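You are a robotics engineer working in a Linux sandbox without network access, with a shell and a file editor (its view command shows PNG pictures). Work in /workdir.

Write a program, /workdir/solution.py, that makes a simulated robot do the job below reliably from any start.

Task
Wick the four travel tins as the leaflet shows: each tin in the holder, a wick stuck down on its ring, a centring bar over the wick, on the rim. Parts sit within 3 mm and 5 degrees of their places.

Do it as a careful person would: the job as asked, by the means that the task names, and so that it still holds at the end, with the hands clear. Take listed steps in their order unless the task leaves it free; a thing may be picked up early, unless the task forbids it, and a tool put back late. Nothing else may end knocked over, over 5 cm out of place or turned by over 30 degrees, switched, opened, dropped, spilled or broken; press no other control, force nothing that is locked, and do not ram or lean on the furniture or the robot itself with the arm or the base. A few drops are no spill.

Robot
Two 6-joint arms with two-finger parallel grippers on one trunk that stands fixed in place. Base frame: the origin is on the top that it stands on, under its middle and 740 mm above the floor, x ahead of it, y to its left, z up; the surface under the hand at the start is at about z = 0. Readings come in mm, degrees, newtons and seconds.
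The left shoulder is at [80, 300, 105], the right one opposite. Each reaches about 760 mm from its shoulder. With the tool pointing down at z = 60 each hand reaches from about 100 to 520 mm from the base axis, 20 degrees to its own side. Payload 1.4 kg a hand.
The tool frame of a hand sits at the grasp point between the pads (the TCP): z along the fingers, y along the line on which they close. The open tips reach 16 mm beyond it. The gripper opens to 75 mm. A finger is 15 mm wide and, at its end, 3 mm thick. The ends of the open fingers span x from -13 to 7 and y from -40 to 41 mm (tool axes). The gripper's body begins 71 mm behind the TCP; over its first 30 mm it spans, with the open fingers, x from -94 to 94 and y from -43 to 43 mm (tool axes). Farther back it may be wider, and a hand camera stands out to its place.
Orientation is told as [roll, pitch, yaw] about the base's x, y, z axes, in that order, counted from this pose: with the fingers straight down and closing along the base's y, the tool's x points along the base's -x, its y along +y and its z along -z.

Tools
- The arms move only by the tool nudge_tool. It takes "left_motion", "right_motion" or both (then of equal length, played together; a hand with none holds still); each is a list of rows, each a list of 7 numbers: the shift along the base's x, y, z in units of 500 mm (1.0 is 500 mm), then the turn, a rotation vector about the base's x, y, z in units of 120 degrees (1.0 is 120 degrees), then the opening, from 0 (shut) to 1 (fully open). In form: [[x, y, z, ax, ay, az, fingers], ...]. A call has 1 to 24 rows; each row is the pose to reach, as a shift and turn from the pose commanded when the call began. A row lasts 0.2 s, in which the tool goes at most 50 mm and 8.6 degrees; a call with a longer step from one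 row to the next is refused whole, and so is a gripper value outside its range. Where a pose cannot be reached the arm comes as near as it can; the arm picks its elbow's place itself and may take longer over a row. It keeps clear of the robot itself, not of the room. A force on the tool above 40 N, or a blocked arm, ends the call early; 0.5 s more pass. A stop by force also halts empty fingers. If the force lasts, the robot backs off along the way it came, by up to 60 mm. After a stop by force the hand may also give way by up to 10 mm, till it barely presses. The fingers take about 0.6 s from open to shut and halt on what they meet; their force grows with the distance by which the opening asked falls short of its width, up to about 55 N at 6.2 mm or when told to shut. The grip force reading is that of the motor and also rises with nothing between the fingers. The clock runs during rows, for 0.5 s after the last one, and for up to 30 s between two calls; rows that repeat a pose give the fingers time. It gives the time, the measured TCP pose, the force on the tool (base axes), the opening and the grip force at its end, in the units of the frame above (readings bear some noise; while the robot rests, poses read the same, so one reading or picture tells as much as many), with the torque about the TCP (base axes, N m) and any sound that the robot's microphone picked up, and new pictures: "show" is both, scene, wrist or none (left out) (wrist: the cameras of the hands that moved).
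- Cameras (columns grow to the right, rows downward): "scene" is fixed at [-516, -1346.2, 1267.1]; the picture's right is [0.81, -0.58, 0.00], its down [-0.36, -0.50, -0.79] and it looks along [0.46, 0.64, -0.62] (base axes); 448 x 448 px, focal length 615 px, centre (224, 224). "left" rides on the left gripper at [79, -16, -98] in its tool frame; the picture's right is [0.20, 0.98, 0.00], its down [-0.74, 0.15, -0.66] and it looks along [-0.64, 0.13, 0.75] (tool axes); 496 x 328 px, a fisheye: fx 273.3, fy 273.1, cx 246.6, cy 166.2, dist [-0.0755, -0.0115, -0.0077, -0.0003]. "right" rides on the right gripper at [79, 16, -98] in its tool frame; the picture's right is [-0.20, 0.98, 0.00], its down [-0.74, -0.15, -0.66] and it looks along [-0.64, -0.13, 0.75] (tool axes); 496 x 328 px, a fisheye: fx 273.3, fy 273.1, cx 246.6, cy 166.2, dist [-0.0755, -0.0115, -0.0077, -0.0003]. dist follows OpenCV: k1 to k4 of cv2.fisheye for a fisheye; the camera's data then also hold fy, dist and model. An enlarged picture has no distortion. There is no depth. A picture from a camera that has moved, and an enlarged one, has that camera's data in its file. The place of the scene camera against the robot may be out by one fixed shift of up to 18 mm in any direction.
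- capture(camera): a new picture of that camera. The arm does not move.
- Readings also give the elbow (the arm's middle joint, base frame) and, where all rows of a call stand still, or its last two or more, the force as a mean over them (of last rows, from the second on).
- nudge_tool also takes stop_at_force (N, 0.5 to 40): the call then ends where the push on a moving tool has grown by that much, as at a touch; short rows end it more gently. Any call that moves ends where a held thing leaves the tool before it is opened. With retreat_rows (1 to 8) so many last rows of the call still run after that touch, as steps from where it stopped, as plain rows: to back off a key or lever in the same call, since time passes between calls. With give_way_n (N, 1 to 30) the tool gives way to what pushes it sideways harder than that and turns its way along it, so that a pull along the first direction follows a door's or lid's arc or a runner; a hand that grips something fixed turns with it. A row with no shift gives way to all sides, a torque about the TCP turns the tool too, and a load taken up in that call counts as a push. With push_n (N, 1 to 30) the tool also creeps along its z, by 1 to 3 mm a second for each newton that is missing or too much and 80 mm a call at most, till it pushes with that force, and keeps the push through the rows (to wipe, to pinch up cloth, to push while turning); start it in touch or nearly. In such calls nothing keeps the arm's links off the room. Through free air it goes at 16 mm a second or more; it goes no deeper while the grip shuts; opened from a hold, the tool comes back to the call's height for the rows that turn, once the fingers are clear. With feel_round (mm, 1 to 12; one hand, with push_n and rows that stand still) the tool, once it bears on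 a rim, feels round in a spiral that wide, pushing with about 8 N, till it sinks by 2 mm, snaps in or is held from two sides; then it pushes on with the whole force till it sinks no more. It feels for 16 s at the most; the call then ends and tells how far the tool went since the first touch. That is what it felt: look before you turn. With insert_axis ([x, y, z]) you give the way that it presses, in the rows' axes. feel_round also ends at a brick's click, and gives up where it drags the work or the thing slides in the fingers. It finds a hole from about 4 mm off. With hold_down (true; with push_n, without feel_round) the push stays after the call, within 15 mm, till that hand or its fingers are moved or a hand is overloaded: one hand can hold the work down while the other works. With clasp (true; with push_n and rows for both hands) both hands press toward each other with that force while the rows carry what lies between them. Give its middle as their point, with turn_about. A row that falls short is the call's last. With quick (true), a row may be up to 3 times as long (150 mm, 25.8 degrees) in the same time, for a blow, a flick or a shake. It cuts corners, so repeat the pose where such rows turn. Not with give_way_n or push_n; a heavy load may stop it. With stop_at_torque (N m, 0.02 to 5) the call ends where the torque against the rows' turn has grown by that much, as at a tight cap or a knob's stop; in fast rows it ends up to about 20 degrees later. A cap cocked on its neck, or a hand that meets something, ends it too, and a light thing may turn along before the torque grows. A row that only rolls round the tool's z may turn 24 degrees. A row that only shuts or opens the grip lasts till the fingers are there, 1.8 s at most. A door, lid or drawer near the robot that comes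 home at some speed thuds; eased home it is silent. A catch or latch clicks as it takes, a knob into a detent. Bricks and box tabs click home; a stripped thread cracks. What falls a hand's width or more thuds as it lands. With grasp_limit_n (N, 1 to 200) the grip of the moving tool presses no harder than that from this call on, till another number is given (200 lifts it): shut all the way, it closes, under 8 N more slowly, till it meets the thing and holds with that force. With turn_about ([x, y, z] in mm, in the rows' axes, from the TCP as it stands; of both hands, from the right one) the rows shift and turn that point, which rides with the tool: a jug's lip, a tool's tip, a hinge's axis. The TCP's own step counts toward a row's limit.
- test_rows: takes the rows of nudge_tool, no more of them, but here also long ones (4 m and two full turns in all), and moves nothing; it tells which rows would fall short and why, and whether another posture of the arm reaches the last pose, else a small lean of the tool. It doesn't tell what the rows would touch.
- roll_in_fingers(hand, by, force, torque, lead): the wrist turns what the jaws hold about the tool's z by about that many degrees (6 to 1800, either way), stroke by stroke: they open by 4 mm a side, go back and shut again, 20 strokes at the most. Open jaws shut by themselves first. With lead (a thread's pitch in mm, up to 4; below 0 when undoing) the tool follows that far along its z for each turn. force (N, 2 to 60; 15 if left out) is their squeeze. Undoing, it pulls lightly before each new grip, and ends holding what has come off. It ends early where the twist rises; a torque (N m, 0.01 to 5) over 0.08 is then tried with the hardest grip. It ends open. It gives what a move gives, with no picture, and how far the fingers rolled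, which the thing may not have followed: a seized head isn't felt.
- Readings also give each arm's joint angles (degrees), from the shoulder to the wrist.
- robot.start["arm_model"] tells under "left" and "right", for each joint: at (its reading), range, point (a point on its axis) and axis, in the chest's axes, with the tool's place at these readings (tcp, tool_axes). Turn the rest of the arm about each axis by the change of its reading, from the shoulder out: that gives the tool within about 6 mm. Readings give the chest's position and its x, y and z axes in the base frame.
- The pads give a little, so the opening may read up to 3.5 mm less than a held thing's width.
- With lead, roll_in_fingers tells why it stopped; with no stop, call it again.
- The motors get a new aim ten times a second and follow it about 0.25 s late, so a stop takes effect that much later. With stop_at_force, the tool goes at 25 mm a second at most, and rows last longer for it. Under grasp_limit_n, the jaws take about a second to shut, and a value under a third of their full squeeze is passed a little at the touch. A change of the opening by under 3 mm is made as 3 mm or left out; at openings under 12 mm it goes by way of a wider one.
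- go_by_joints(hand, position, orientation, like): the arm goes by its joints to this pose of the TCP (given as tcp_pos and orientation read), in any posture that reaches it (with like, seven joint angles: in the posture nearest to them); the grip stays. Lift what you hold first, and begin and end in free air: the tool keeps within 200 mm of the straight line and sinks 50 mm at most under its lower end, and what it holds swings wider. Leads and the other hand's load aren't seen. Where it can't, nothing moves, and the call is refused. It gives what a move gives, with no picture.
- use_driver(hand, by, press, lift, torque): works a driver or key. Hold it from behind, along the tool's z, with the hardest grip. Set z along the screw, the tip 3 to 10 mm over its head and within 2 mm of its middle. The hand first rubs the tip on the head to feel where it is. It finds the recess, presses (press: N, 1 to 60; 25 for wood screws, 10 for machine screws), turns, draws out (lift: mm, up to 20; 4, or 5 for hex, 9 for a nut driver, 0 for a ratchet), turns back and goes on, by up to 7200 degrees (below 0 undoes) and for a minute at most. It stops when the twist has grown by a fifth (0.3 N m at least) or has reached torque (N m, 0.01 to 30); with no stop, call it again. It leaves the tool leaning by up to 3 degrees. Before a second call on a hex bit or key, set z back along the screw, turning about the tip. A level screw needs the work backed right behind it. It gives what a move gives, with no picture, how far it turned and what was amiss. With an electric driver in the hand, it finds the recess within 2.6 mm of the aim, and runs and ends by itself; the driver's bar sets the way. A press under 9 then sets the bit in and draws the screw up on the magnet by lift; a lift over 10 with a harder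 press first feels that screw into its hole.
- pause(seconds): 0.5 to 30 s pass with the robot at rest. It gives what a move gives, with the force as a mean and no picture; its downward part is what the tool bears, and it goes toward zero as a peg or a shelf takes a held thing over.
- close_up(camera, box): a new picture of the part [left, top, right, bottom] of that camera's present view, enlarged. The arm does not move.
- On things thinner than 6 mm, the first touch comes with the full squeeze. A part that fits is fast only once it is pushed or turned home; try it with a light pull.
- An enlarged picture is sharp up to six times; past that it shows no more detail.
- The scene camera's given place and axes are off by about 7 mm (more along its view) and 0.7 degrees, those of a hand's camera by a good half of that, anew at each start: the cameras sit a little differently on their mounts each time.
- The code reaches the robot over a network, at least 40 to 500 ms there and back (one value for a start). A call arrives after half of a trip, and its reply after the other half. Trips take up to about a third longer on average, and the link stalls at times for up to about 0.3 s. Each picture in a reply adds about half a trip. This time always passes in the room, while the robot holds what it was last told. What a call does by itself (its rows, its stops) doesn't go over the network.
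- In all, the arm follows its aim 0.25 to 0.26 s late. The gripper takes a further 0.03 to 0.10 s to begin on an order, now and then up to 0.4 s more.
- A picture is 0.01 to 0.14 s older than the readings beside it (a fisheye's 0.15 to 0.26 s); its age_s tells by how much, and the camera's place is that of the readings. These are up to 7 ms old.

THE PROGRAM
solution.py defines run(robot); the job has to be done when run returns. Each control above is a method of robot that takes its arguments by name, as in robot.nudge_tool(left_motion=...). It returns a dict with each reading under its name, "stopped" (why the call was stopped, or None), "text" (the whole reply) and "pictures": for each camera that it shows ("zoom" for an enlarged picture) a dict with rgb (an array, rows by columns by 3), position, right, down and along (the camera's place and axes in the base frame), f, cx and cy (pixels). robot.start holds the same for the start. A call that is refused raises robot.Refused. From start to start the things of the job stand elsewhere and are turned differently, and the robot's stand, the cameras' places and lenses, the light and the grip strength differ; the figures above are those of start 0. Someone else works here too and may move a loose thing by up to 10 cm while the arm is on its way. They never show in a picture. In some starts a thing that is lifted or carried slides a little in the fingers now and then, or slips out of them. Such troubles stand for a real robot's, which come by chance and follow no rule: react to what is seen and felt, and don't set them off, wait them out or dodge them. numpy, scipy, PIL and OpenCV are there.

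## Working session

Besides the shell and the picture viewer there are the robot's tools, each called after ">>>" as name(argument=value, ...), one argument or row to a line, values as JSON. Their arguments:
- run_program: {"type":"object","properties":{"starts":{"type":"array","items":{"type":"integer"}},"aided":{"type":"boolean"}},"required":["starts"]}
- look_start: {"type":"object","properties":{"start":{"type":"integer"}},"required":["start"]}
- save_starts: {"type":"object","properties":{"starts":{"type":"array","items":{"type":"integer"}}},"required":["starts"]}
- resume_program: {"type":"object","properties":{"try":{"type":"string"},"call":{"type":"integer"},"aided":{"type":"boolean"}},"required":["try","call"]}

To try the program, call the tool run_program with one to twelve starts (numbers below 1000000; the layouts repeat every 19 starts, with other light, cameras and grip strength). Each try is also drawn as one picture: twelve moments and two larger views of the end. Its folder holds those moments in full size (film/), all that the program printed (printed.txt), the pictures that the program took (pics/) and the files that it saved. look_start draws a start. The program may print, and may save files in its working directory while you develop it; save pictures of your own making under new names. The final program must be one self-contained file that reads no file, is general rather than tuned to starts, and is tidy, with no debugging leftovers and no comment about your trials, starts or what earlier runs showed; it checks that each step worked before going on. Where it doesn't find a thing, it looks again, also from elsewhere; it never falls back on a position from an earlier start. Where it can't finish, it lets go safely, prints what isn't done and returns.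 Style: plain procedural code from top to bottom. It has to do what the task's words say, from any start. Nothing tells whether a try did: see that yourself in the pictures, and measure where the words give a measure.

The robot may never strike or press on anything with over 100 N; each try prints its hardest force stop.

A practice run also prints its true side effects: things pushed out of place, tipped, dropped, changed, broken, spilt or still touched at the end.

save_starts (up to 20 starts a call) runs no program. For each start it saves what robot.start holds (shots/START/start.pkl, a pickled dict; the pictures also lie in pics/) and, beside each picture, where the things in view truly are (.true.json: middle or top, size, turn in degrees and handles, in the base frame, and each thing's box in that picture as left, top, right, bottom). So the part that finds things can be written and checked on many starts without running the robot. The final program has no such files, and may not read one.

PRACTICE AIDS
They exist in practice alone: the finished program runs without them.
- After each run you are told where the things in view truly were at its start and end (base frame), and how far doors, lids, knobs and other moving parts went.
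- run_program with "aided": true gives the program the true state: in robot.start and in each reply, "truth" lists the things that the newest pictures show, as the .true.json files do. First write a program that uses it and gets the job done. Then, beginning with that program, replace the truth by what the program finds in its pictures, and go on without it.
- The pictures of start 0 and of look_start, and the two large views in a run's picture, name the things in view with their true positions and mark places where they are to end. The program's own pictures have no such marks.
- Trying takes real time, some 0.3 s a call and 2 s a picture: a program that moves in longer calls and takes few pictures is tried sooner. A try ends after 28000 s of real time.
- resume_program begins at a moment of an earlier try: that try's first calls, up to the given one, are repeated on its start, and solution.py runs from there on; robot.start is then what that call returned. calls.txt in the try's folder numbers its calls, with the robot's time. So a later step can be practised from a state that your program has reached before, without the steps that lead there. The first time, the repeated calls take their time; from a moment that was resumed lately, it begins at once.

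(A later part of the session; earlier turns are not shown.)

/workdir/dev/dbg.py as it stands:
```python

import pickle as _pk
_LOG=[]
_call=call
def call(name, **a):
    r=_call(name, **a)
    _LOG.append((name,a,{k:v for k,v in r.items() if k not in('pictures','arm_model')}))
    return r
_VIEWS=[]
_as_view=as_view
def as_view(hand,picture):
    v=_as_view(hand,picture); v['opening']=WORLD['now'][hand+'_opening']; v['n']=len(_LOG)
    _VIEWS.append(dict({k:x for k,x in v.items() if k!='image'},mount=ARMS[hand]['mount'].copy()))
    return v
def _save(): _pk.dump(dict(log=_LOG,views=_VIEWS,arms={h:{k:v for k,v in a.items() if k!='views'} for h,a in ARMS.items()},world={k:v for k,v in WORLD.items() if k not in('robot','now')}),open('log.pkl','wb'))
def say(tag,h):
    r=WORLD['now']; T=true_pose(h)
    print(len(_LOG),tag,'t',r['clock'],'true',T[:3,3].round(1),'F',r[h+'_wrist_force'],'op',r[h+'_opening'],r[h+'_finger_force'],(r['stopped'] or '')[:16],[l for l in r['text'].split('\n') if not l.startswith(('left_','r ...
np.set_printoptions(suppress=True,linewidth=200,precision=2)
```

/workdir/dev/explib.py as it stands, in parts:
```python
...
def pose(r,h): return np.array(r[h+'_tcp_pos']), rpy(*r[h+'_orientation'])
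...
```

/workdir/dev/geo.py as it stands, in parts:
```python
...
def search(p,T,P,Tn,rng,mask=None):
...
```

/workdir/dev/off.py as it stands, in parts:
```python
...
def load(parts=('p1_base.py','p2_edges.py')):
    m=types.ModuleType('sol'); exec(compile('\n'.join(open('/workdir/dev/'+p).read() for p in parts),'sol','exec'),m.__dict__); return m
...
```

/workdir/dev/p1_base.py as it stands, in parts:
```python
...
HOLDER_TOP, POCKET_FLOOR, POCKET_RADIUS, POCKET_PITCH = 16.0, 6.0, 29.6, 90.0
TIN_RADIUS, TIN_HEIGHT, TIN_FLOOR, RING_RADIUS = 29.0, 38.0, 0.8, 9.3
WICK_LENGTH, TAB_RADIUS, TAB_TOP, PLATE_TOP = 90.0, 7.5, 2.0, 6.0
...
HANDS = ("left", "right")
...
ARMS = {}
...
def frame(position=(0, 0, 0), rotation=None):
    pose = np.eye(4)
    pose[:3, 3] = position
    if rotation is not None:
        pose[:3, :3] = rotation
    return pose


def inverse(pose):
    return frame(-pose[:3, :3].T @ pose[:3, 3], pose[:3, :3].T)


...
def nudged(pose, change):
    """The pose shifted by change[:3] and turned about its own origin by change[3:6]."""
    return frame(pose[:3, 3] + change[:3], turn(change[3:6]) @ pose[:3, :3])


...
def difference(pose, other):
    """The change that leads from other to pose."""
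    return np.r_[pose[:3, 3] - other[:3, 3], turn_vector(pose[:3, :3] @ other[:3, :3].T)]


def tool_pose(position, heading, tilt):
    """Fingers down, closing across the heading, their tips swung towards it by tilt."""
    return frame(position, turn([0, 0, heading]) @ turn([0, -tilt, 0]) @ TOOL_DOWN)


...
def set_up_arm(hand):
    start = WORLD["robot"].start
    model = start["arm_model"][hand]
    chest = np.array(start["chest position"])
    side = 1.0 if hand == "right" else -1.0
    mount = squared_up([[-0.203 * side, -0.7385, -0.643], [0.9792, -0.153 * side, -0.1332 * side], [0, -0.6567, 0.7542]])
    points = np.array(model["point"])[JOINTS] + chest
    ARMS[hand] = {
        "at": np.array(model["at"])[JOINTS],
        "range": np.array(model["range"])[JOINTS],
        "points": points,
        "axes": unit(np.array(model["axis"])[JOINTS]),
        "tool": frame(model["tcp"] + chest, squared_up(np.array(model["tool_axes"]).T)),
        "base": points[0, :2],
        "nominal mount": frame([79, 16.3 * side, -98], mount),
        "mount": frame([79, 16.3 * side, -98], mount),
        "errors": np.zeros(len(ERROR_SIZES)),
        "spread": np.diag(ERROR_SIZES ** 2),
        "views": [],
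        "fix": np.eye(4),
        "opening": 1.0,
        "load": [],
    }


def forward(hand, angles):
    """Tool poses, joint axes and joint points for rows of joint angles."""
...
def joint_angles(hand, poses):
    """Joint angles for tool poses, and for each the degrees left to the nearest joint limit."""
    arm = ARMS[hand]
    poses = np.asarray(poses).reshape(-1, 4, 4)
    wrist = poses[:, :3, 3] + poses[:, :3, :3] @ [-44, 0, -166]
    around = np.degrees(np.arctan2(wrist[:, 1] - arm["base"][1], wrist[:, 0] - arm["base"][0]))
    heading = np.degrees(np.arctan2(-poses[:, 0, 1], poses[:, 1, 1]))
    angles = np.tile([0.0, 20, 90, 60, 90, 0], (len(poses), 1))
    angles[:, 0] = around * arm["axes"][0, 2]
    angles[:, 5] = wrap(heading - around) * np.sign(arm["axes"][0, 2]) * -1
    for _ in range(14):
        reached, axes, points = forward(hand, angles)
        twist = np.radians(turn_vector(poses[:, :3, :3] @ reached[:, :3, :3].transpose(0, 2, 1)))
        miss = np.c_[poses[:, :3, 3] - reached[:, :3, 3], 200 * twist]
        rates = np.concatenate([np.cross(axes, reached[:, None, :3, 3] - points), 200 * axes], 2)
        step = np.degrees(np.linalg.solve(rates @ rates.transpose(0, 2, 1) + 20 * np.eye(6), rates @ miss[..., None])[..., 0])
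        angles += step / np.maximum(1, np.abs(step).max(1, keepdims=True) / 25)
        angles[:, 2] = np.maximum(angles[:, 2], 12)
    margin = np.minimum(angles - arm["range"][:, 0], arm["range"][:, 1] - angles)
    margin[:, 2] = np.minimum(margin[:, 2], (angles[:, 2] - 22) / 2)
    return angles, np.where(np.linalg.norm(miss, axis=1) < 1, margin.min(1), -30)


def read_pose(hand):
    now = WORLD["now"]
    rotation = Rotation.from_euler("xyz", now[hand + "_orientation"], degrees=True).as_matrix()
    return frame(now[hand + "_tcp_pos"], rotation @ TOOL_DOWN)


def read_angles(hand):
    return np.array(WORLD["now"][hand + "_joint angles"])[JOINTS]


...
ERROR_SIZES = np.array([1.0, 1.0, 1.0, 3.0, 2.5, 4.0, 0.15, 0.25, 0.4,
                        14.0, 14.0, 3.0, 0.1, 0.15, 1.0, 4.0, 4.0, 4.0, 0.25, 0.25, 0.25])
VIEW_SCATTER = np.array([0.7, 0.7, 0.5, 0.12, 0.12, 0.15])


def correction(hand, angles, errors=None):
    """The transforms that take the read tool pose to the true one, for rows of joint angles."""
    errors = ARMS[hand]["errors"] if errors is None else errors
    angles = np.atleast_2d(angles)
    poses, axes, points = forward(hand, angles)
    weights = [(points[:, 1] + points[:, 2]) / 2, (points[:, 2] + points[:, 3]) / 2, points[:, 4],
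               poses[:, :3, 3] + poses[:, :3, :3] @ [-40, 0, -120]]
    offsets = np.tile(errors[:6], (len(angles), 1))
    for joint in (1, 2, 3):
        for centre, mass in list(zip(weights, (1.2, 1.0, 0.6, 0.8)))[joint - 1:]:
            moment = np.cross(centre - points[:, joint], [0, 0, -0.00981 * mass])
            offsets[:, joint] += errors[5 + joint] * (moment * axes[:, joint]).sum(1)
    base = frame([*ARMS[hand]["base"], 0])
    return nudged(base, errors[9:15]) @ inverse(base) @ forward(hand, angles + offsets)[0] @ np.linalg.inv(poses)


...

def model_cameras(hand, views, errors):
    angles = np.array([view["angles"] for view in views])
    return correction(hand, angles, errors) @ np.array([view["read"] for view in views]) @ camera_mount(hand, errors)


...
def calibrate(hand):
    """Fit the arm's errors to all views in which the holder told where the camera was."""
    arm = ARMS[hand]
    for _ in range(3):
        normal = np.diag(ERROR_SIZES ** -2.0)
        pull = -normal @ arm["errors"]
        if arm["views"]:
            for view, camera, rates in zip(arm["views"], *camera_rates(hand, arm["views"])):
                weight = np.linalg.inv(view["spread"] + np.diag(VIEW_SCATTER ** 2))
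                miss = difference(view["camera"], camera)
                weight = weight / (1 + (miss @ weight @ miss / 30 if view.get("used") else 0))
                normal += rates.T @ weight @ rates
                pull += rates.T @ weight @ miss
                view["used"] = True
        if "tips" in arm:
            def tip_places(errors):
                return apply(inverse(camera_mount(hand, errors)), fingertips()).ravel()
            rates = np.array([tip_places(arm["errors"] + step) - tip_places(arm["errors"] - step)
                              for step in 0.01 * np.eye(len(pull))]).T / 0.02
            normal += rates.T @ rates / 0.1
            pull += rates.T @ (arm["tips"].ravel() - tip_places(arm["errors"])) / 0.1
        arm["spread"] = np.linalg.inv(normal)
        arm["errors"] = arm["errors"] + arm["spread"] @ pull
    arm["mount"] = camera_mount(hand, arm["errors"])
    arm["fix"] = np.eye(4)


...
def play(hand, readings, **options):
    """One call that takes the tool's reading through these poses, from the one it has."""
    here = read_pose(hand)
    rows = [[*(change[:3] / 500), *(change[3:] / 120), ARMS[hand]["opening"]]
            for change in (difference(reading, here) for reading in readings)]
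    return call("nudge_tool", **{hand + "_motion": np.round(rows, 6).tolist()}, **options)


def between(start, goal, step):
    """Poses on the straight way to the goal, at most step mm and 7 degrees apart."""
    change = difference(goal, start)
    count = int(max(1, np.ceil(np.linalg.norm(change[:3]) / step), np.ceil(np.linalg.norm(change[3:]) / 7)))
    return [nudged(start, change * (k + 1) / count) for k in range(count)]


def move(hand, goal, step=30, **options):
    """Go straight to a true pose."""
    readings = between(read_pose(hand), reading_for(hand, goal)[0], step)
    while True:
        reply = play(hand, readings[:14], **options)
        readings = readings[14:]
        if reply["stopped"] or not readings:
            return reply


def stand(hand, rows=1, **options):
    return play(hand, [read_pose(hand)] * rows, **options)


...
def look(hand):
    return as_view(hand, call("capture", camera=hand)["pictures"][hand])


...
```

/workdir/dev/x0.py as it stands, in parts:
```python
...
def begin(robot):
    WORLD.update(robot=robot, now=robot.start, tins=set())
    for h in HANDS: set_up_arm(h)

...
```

View /workdir/pics/z.png

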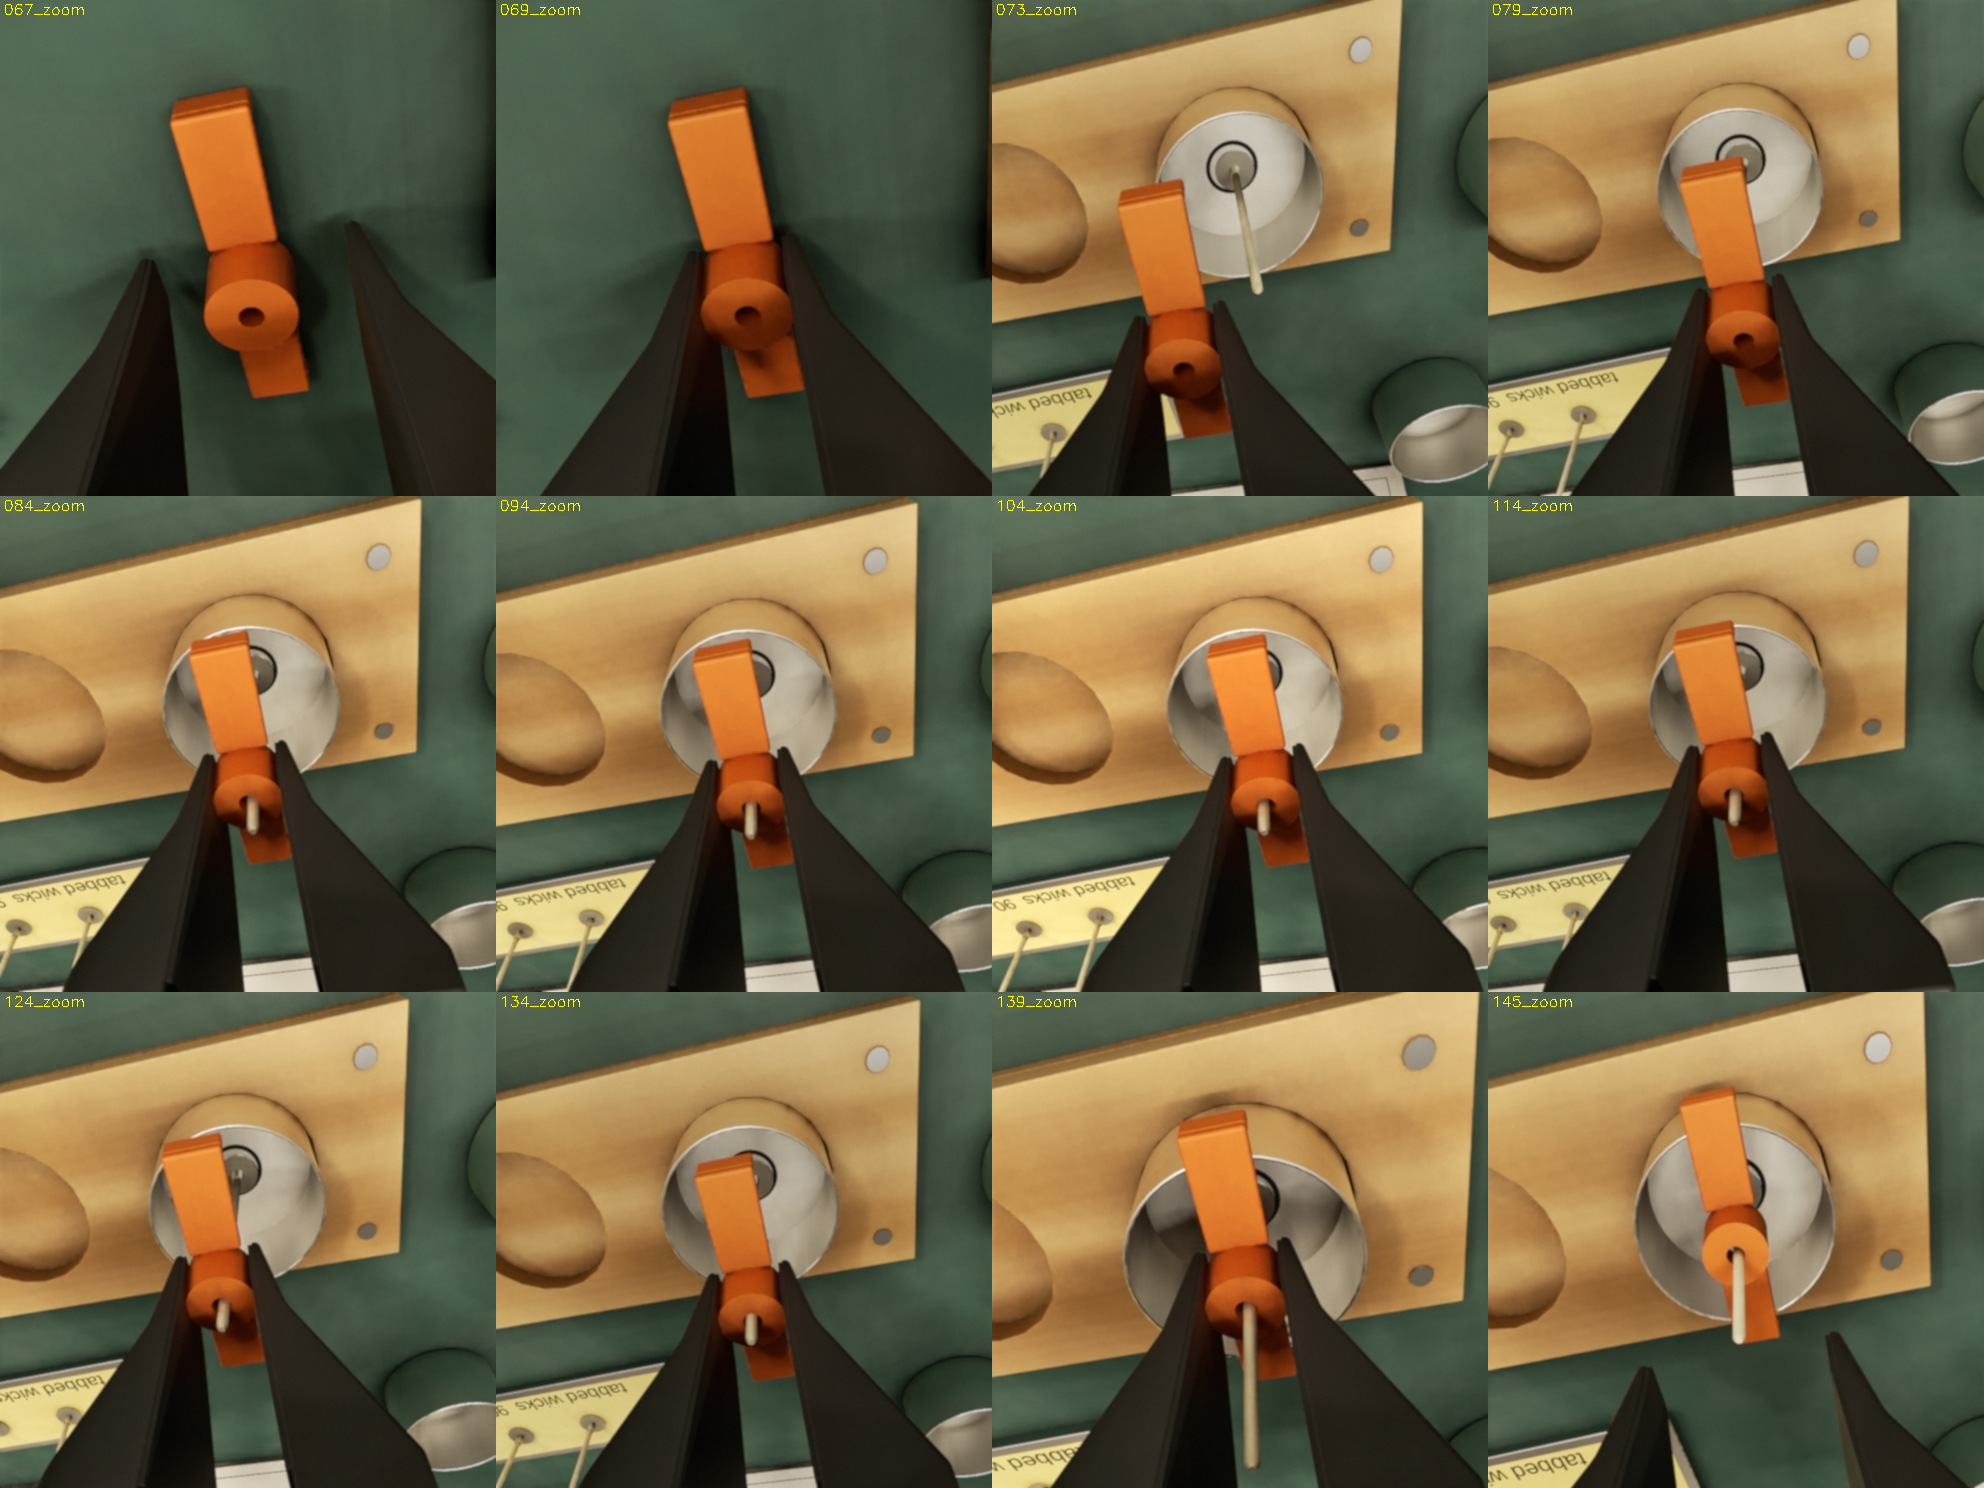

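```bash
cd /workdir/dev; cat > x1.py <<'EOF'

def run(robot):
    begin(robot); h='right'; out=[]
    move(h,tool_pose([280,-300,150],0,5))
    here=read_pose(h); first=True
    for z in (24,100):
      for rel in (0,30,60,90,115,-60,-90):
        for tilt in (-20,0,15):
            P=[tool_pose([60+r,-300,z],rel,tilt) for r in range(260,70,-10)]
            rows=[[*(c[:3]/500),*(c[3:]/120),0.5] for c in (difference(p,here) for p in P)]
            r=robot.test_rows(right_motion=np.round(rows,5).tolist())
            if first: print({k:v for k,v in r.items() if k!='pictures'}); first=False
            a,m=joint_angles(h,P)
            out.append((z,rel,tilt,r['text'],a,m))
    _pk.dump(out,open('rows.pkl','wb'))
    print(ARMS[h]['range'],ARMS[h]['points'])
EOF
cat p1_base.py p2_edges.py dbg.py x0.py x1.py > ../solution.py
```

```text
(no output)
```

>>> run_program(
  starts=[4],
)

```text
start 4: the program ran to its end; ended at 8 s after 43 calls; force stops 0; side effects: none; picture: runs/011_start4/film.png
truly, at the start (base frame, mm): travel tin middle [325.0, 254.0, 19.0], turned 13.0 degrees; tabbed wick middle [446.0, -116.0, 51.0], turned 93.0 degrees; centring bar middle [349.0, -421.0, 11.0], turned 179.0 degrees; travel tin middle [471.0, 48.0, 19.0], turned -101.0 degrees; tabbed wick middle [449.0, -164.0, 51.0], turned 93.0 degrees; centring bar middle [538.0, -472.0, 11.0], turned 14.0 degrees; travel tin middle [337.0, 78.0, 19.0], turned -131.0 degrees; tabbed wick middle [451.0, -212.0, 51.0], turned 93.0 degrees; centring bar middle [475.0, -449.0, 11.0], turned 93.0 degrees; travel tin middle [213.0, -37.0, 19.0], turned -79.0 degrees; tabbed wick middle [454.0, -260.0, 51.0], turned 93.0 degrees; centring bar middle [352.0, -519.0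, 11.0], turned 15.0 degrees; wick plate middle [445.0, -188.0, 3.0], turned -87.0 degrees; leaflet middle [619.0, -175.0, 133.0], turned -90.0 degrees; wick spool middle [630.0, 325.0, 40.0], turned 90.0 degrees; lid carton middle [630.0, -655.0, 40.0], turned -97.0 degrees
truly, at the end (base frame, mm): travel tin middle [325.0, 254.0, 19.0], turned 13.0 degrees; tabbed wick middle [446.0, -116.0, 51.0], turned 93.0 degrees; centring bar middle [349.0, -421.0, 11.0], turned 179.0 degrees; travel tin middle [471.0, 48.0, 19.0], turned -101.0 degrees; tabbed wick middle [449.0, -164.0, 51.0], turned 93.0 degrees; centring bar middle [538.0, -472.0, 11.0], turned 14.0 degrees; travel tin middle [337.0, 78.0, 19.0], turned -131.0 degrees; tabbed wick middle [451.0, -212.0, 51.0], turned 93.0 degrees; centring bar middle [475.0, -449.0, 11.0], turned 93.0 degrees; travel tin middle [213.0, -37.0, 19.0], turned -79.0 degrees; tabbed wick middle [454.0, -260.0, 51.0], turned 93.0 degrees; centring bar middle [352.0, -519.0, 11.0], turned 15.0 degrees; wick plate middle [445.0, -188.0, 3.0], turned -87.0 degrees; wick spool middle [630.0, 325.0, 40.0], turned 90.0 degrees; leaflet middle [619.0, -175.0, 133.0], turned -90.0 degrees
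{'stopped': None, 'text': "right hand would fall short: row 16, 17, 18, 19 (row 16: the arm would meet the robot's body; short by 12.0 mm and 0.0 degrees; no clear posture reaches the last pose from here; it does with the tool turned by [-28.0, 0.0, 10.0] degrees about the base axes)", 'right hand would fall short': "row 16, 17, 18, 19 (row 16: the arm would meet the robot's body; short by 12.0 mm and 0.0 degrees; no clear posture reaches the last pose from here; it does with the tool turned by [-28.0, 0.0, 10.0] degrees about the base axes)"}
[[-148.  173.]
 [ -88.  118.]
 [   2.  175.]
 [ -88.   88.]
 [   2.  178.]
 [-118.  118.]] [[  60.1 -299.7   64.2]
 [  80.1 -299.6  105.1]
 [ 191.1 -299.2  344.7]
 [ 441.9 -298.2  371.4]
 [ 481.7 -298.   297.6]
 [ 442.4 -298.   262.1]]
```

```bash
cd /workdir; python3 - <<'EOF'
import pickle,re,numpy as np
np.set_printoptions(suppress=True,linewidth=200,precision=0)
for z,rel,tilt,t,a,m in pickle.load(open('runs/011_start4/rows.pkl','rb')):
    g=re.search(r'short: row ([\d, ]+) \(row \d+: ([^;]*)',t)
    if g:
        rows=[int(x) for x in g.group(1).split(',')]; k=rows[0]-1
        print(z,rel,tilt,'fails at r',260-10*k,len(rows),g.group(2)[:40],a[k],round(m[k]))
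    else: print(z,rel,tilt,t[:60])
EOF
```

```text
24 0 -20 fails at r 110 4 the arm would meet the robot's body [ -0.  -0. 136.  64.  90.  -0.] 24
24 0 0 fails at r 160 9 the arm would meet the robot's body [ -0. -10. 138.  53.  90.  -0.] 35
24 0 15 fails at r 190 12 the arm would meet the robot's body [ -0. -19. 143.  41.  90.  -0.] 32
24 30 -20 fails at r 120 5 the arm would meet the robot's body [ 13.   0. 136.  63.  96. -16.] 25
24 30 0 fails at r 150 8 the arm would meet the robot's body [  7. -14. 140.  54.  90. -23.] 34
24 30 15 fails at r 170 10 the arm would meet the robot's body [ -0. -24. 146.  45.  83. -29.] 29
24 60 -20 fails at r 90 2 the arm would meet the robot's body [ 31. -11. 146.  63.  99. -27.] 25
24 60 0 fails at r 110 4 the arm would meet the robot's body [ 16. -28. 149.  59.  90. -44.] 26
24 60 15 fails at r 120 5 the arm would meet the robot's body [ -0. -37. 151.  58.  77. -60.] 24
24 90 -20 fails at r 120 5 the arm would meet the robot's body [ 39. -15. 148.  60. 105. -49.] 27
24 90 0 fails at r 120 5 the arm would meet the robot's body [ 20. -31. 150.  61.  90. -70.] 25
24 90 15 fails at r 130 6 the arm would meet the robot's body [ -0. -31. 149.  62.  75. -90.] 26
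24 115 -20 fails at r 140 7 the arm would meet the robot's body [ 42. -24. 153.  57. 109. -72.] 22
24 115 0 fails at r 140 7 the arm would meet the robot's body [ 18. -31. 150.  61.  90. -97.] 21
24 115 15 fails at r 140 7 the arm would meet the robot's body [  -0.  -25.  146.   66.   76. -116.] 2
24 -60 -20 fails at r 90 2 the arm would meet the robot's body [-32. -11. 146.  63.  81.  27.] 25
24 -60 0 fails at r 110 4 the arm would meet the robot's body [-16. -28. 149.  59.  90.  44.] 26
24 -60 15 fails at r 120 5 the arm would meet the robot's body [  0. -37. 151.  58. 103.  59.] 24
24 -90 -20 fails at r 120 5 the arm would meet the robot's body [-39. -15. 148.  60.  75.  49.] 27
24 -90 0 fails at r 120 5 the arm would meet the robot's body [-20. -31. 150.  61.  90.  70.] 25
24 -90 15 fails at r 130 6 the arm would meet the robot's body [  0. -31. 149.  62. 105.  90.] 26
100 0 -20 every row is in reach
100 0 0 fails at r 100 3 the arm would meet the robot's body [ -0. -29. 132.  77.  90.  -0.] 11
100 0 15 fails at r 130 6 the arm would meet the robot's body [ -0. -37. 135.  68.  90.  -0.] 20
100 30 -20 fails at r 80 1 the arm would meet the robot's body [ 16. -16. 130.  85.  95. -13.] 3
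100 30 0 fails at r 80 1 the arm would meet the robot's body [ 10. -35. 134.  81.  90. -20.] 7
100 30 15 fails at r 110 4 the arm would meet the robot's body [ -0. -42. 136.  73.  82. -29.] 15
100 60 -20 fails at r 100 3 the arm would meet the robot's body [ 30. -16. 131.  83. 100. -29.] 5
100 60 0 fails at r 100 3 the arm would meet the robot's body [ 17. -33. 134.  79.  90. -43.] 9
100 60 15 fails at r 110 4 the arm would meet the robot's body [ -0. -40. 135.  77.  77. -60.] 11
100 90 -20 fails at r 100 3 the arm would meet the robot's body [ 44. -25. 136.  83. 104. -44.] 5
100 90 0 fails at r 100 3 the arm would meet the robot's body [ 24. -38. 136.  82.  90. -66.] 6
100 90 15 fails at r 110 4 the arm would meet the robot's body [ -0. -37. 134.  83.  75. -90.] 5
100 115 -20 fails at r 130 6 the arm would meet the robot's body [ 45. -31. 139.  80. 109. -69.] 8
100 115 0 fails at r 120 5 the arm would meet the robot's body [ 21. -38. 136.  82.  90. -94.] 6
100 115 15 fails at r 110 4 joint 4, 6 at its end (1 is at the shoul [  -0.  -35.  133.   88.   76. -116.] 0
100 -60 -20 fails at r 100 3 the arm would meet the robot's body [-30. -16. 131.  83.  80.  29.] 5
100 -60 0 fails at r 100 3 the arm would meet the robot's body [-17. -33. 134.  79.  90.  43.] 9
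100 -60 15 fails at r 100 3 the arm would meet the robot's body [  0. -42. 136.  79. 103.  59.] 9
100 -90 -20 fails at r 100 3 the arm would meet the robot's body [-45. -25. 136.  83.  76.  44.] 5
100 -90 0 fails at r 110 4 the arm would meet the robot's body [-22. -35. 135.  81.  90.  68.] 7
100 -90 15 fails at r 110 4 the arm would meet the robot's body [  0. -37. 134.  83. 105.  90.] 5
```

```bash
cd /workdir/dev; python3 - <<'EOF'
s=open('p1_base.py').read()
def cut(a,b,new):
    global s
    i=s.index(a); j=s.index(b,i); s=s[:i]+new+s[j:]
s=s.replace("29.0, 38.0, 0.8, 9.3","29.0, 38.0, 4.0, 9.0")
s=s.replace('''        "fix": np.eye(4),\n''','').replace('''    arm["fix"] = np.eye(4)\n''','').replace('''        "load": [],\n''','''        "load": np.zeros((0, 4)),\n''')
s=s.replace('''"""Joint angles for tool poses, and for each the degrees left to the nearest joint limit."""''','''"""Joint angles for tool poses, and whether they reach them."""''')
cut('    margin = np.minimum(angles - arm','def read_pose','    return angles, np.linalg.norm(miss, axis=1) < 1\n\n\n')
cut('def correction(','def model_cameras','''def joint_offsets(hand, angles, errors):
    """By how much the joints truly stand off their readings."""
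    poses, axes, points = forward(hand, angles)
    weights = [(points[:, 1] + points[:, 2]) / 2, (points[:, 2] + points[:, 3]) / 2, points[:, 4],
               poses[:, :3, 3] + poses[:, :3, :3] @ [-40, 0, -120]]
    offsets = np.tile(errors[:6], (len(poses), 1))
    for joint in (1, 2, 3):
        for centre, mass in list(zip(weights, (1.2, 1.0, 0.6, 0.8)))[joint - 1:]:
            moment = np.cross(centre - points[:, joint], [0, 0, -0.00981 * mass])
            offsets[:, joint] += errors[5 + joint] * (moment * axes[:, joint]).sum(1)
    return offsets


def base_shift(hand, errors):
    base = frame([*ARMS[hand]["base"], 0])
    return nudged(base, errors[9:15]) @ inverse(base)


def correction(hand, angles, errors):
    """The transforms that take the read tool pose to the true one, for rows of joint angles."""
    truly = forward(hand, angles + joint_offsets(hand, angles, errors))[0]
    return base_shift(hand, errors) @ truly @ np.linalg.inv(forward(hand, angles)[0])


def camera_mount(hand, errors):
    return nudged(ARMS[hand]["nominal mount"], errors[15:21])


def true_pose(hand):
    return correction(hand, read_angles(hand), ARMS[hand]["errors"])[0] @ read_pose(hand)


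def posture(hand, poses):
    """Joint readings for true tool poses, and for each the degrees left to the nearest joint limit."""
    arm = ARMS[hand]
    angles, reached = joint_angles(hand, inverse(base_shift(hand, arm["errors"])) @ poses)
    angles -= joint_offsets(hand, angles, arm["errors"])
    margin = np.minimum(angles - arm["range"][:, 0], arm["range"][:, 1] - angles)
    margin[:, 2] = np.minimum(margin[:, 2], (angles[:, 2] - 22) / 2)
    return angles, np.where(reached, margin.min(1), -30)


def reading_for(hand, pose):
    """What the tool's pose has to read for the tool to be at this true pose."""
    return inverse(correction(hand, posture(hand, pose)[0], ARMS[hand]["errors"])[0]) @ pose


''')
s=s.replace("reading_for(hand, goal)[0], step)","reading_for(hand, goal), step)")
s=s.replace('''VIEW_SCATTER =''','''USUAL_ERRORS = np.r_[np.zeros(6), 0.05, 0.1, 0.4, np.zeros(12)]
VIEW_SCATTER =''')
s=s.replace('"errors": np.zeros(len(ERROR_SIZES))','"errors": USUAL_ERRORS').replace('pull = -normal @ arm["errors"]','pull = normal @ (USUAL_ERRORS - arm["errors"])')
cut('def move(','def stand','''def follow(hand, readings, **options):
    while True:
        reply = play(hand, readings[:14], **options)
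        readings = readings[14:]
        if reply["stopped"] or not len(readings):
            return reply


def move(hand, goal, step=30, **options):
    """Go straight to a true pose."""
    return follow(hand, between(read_pose(hand), reading_for(hand, goal), step), **options)


''')
open('p1_base.py','w').write(s)
EOF
cat > x1.py <<'EOF'

def swing(hand, goal):
    a, b = read_angles(hand), posture(hand, goal)[0][0]
    count = 1
    while True:
        poses = forward(hand, np.linspace(a, b, count + 1))[0]
        steps = np.array([difference(p, q) for p, q in zip(poses[1:], poses)])
        if np.linalg.norm(steps[:, :3], axis=1).max() < 40 and np.linalg.norm(steps[:, 3:], axis=1).max() < 7.5: break
        count += 1
    return follow(hand, poses[1:])

def around(hand, radial, angle, z, turned, tilt):
    side = 1 if hand == 'right' else -1
    a = np.radians(angle * side)
    return tool_pose([*(ARMS[hand]['base'] + radial * np.array([np.cos(a), np.sin(a)])), z], side * (angle + turned), tilt)

def run(robot):
    begin(robot)
    try:
        for h in HANDS: move(h, around(h, 240, -20, 180, 0, 5))
        for h in HANDS:
            for p in [(230,-45,170,85,0),(200,-70,170,0,2),(200,-35,170,0,2),(200,0,170,0,2),(200,30,170,0,2),(210,55,170,15,2),(230,45,170,-85,0)]+[(330,a,210,0,18) for a in (60,35,10,-15,-40,-65)]:
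                g=around(h,*p); r=swing(h,g); look(h)
                d=difference(true_pose(h),g)
                if np.abs(d).max()>4: print(h,p,d,posture(h,g)[1]); say('',h)
            swing(h,around(h, 240, -60, 180, 0, 5))
    finally: _save()
EOF
cat p1_base.py p2_edges.py dbg.py x0.py x1.py > ../solution.py
```

```text
(no output)
```

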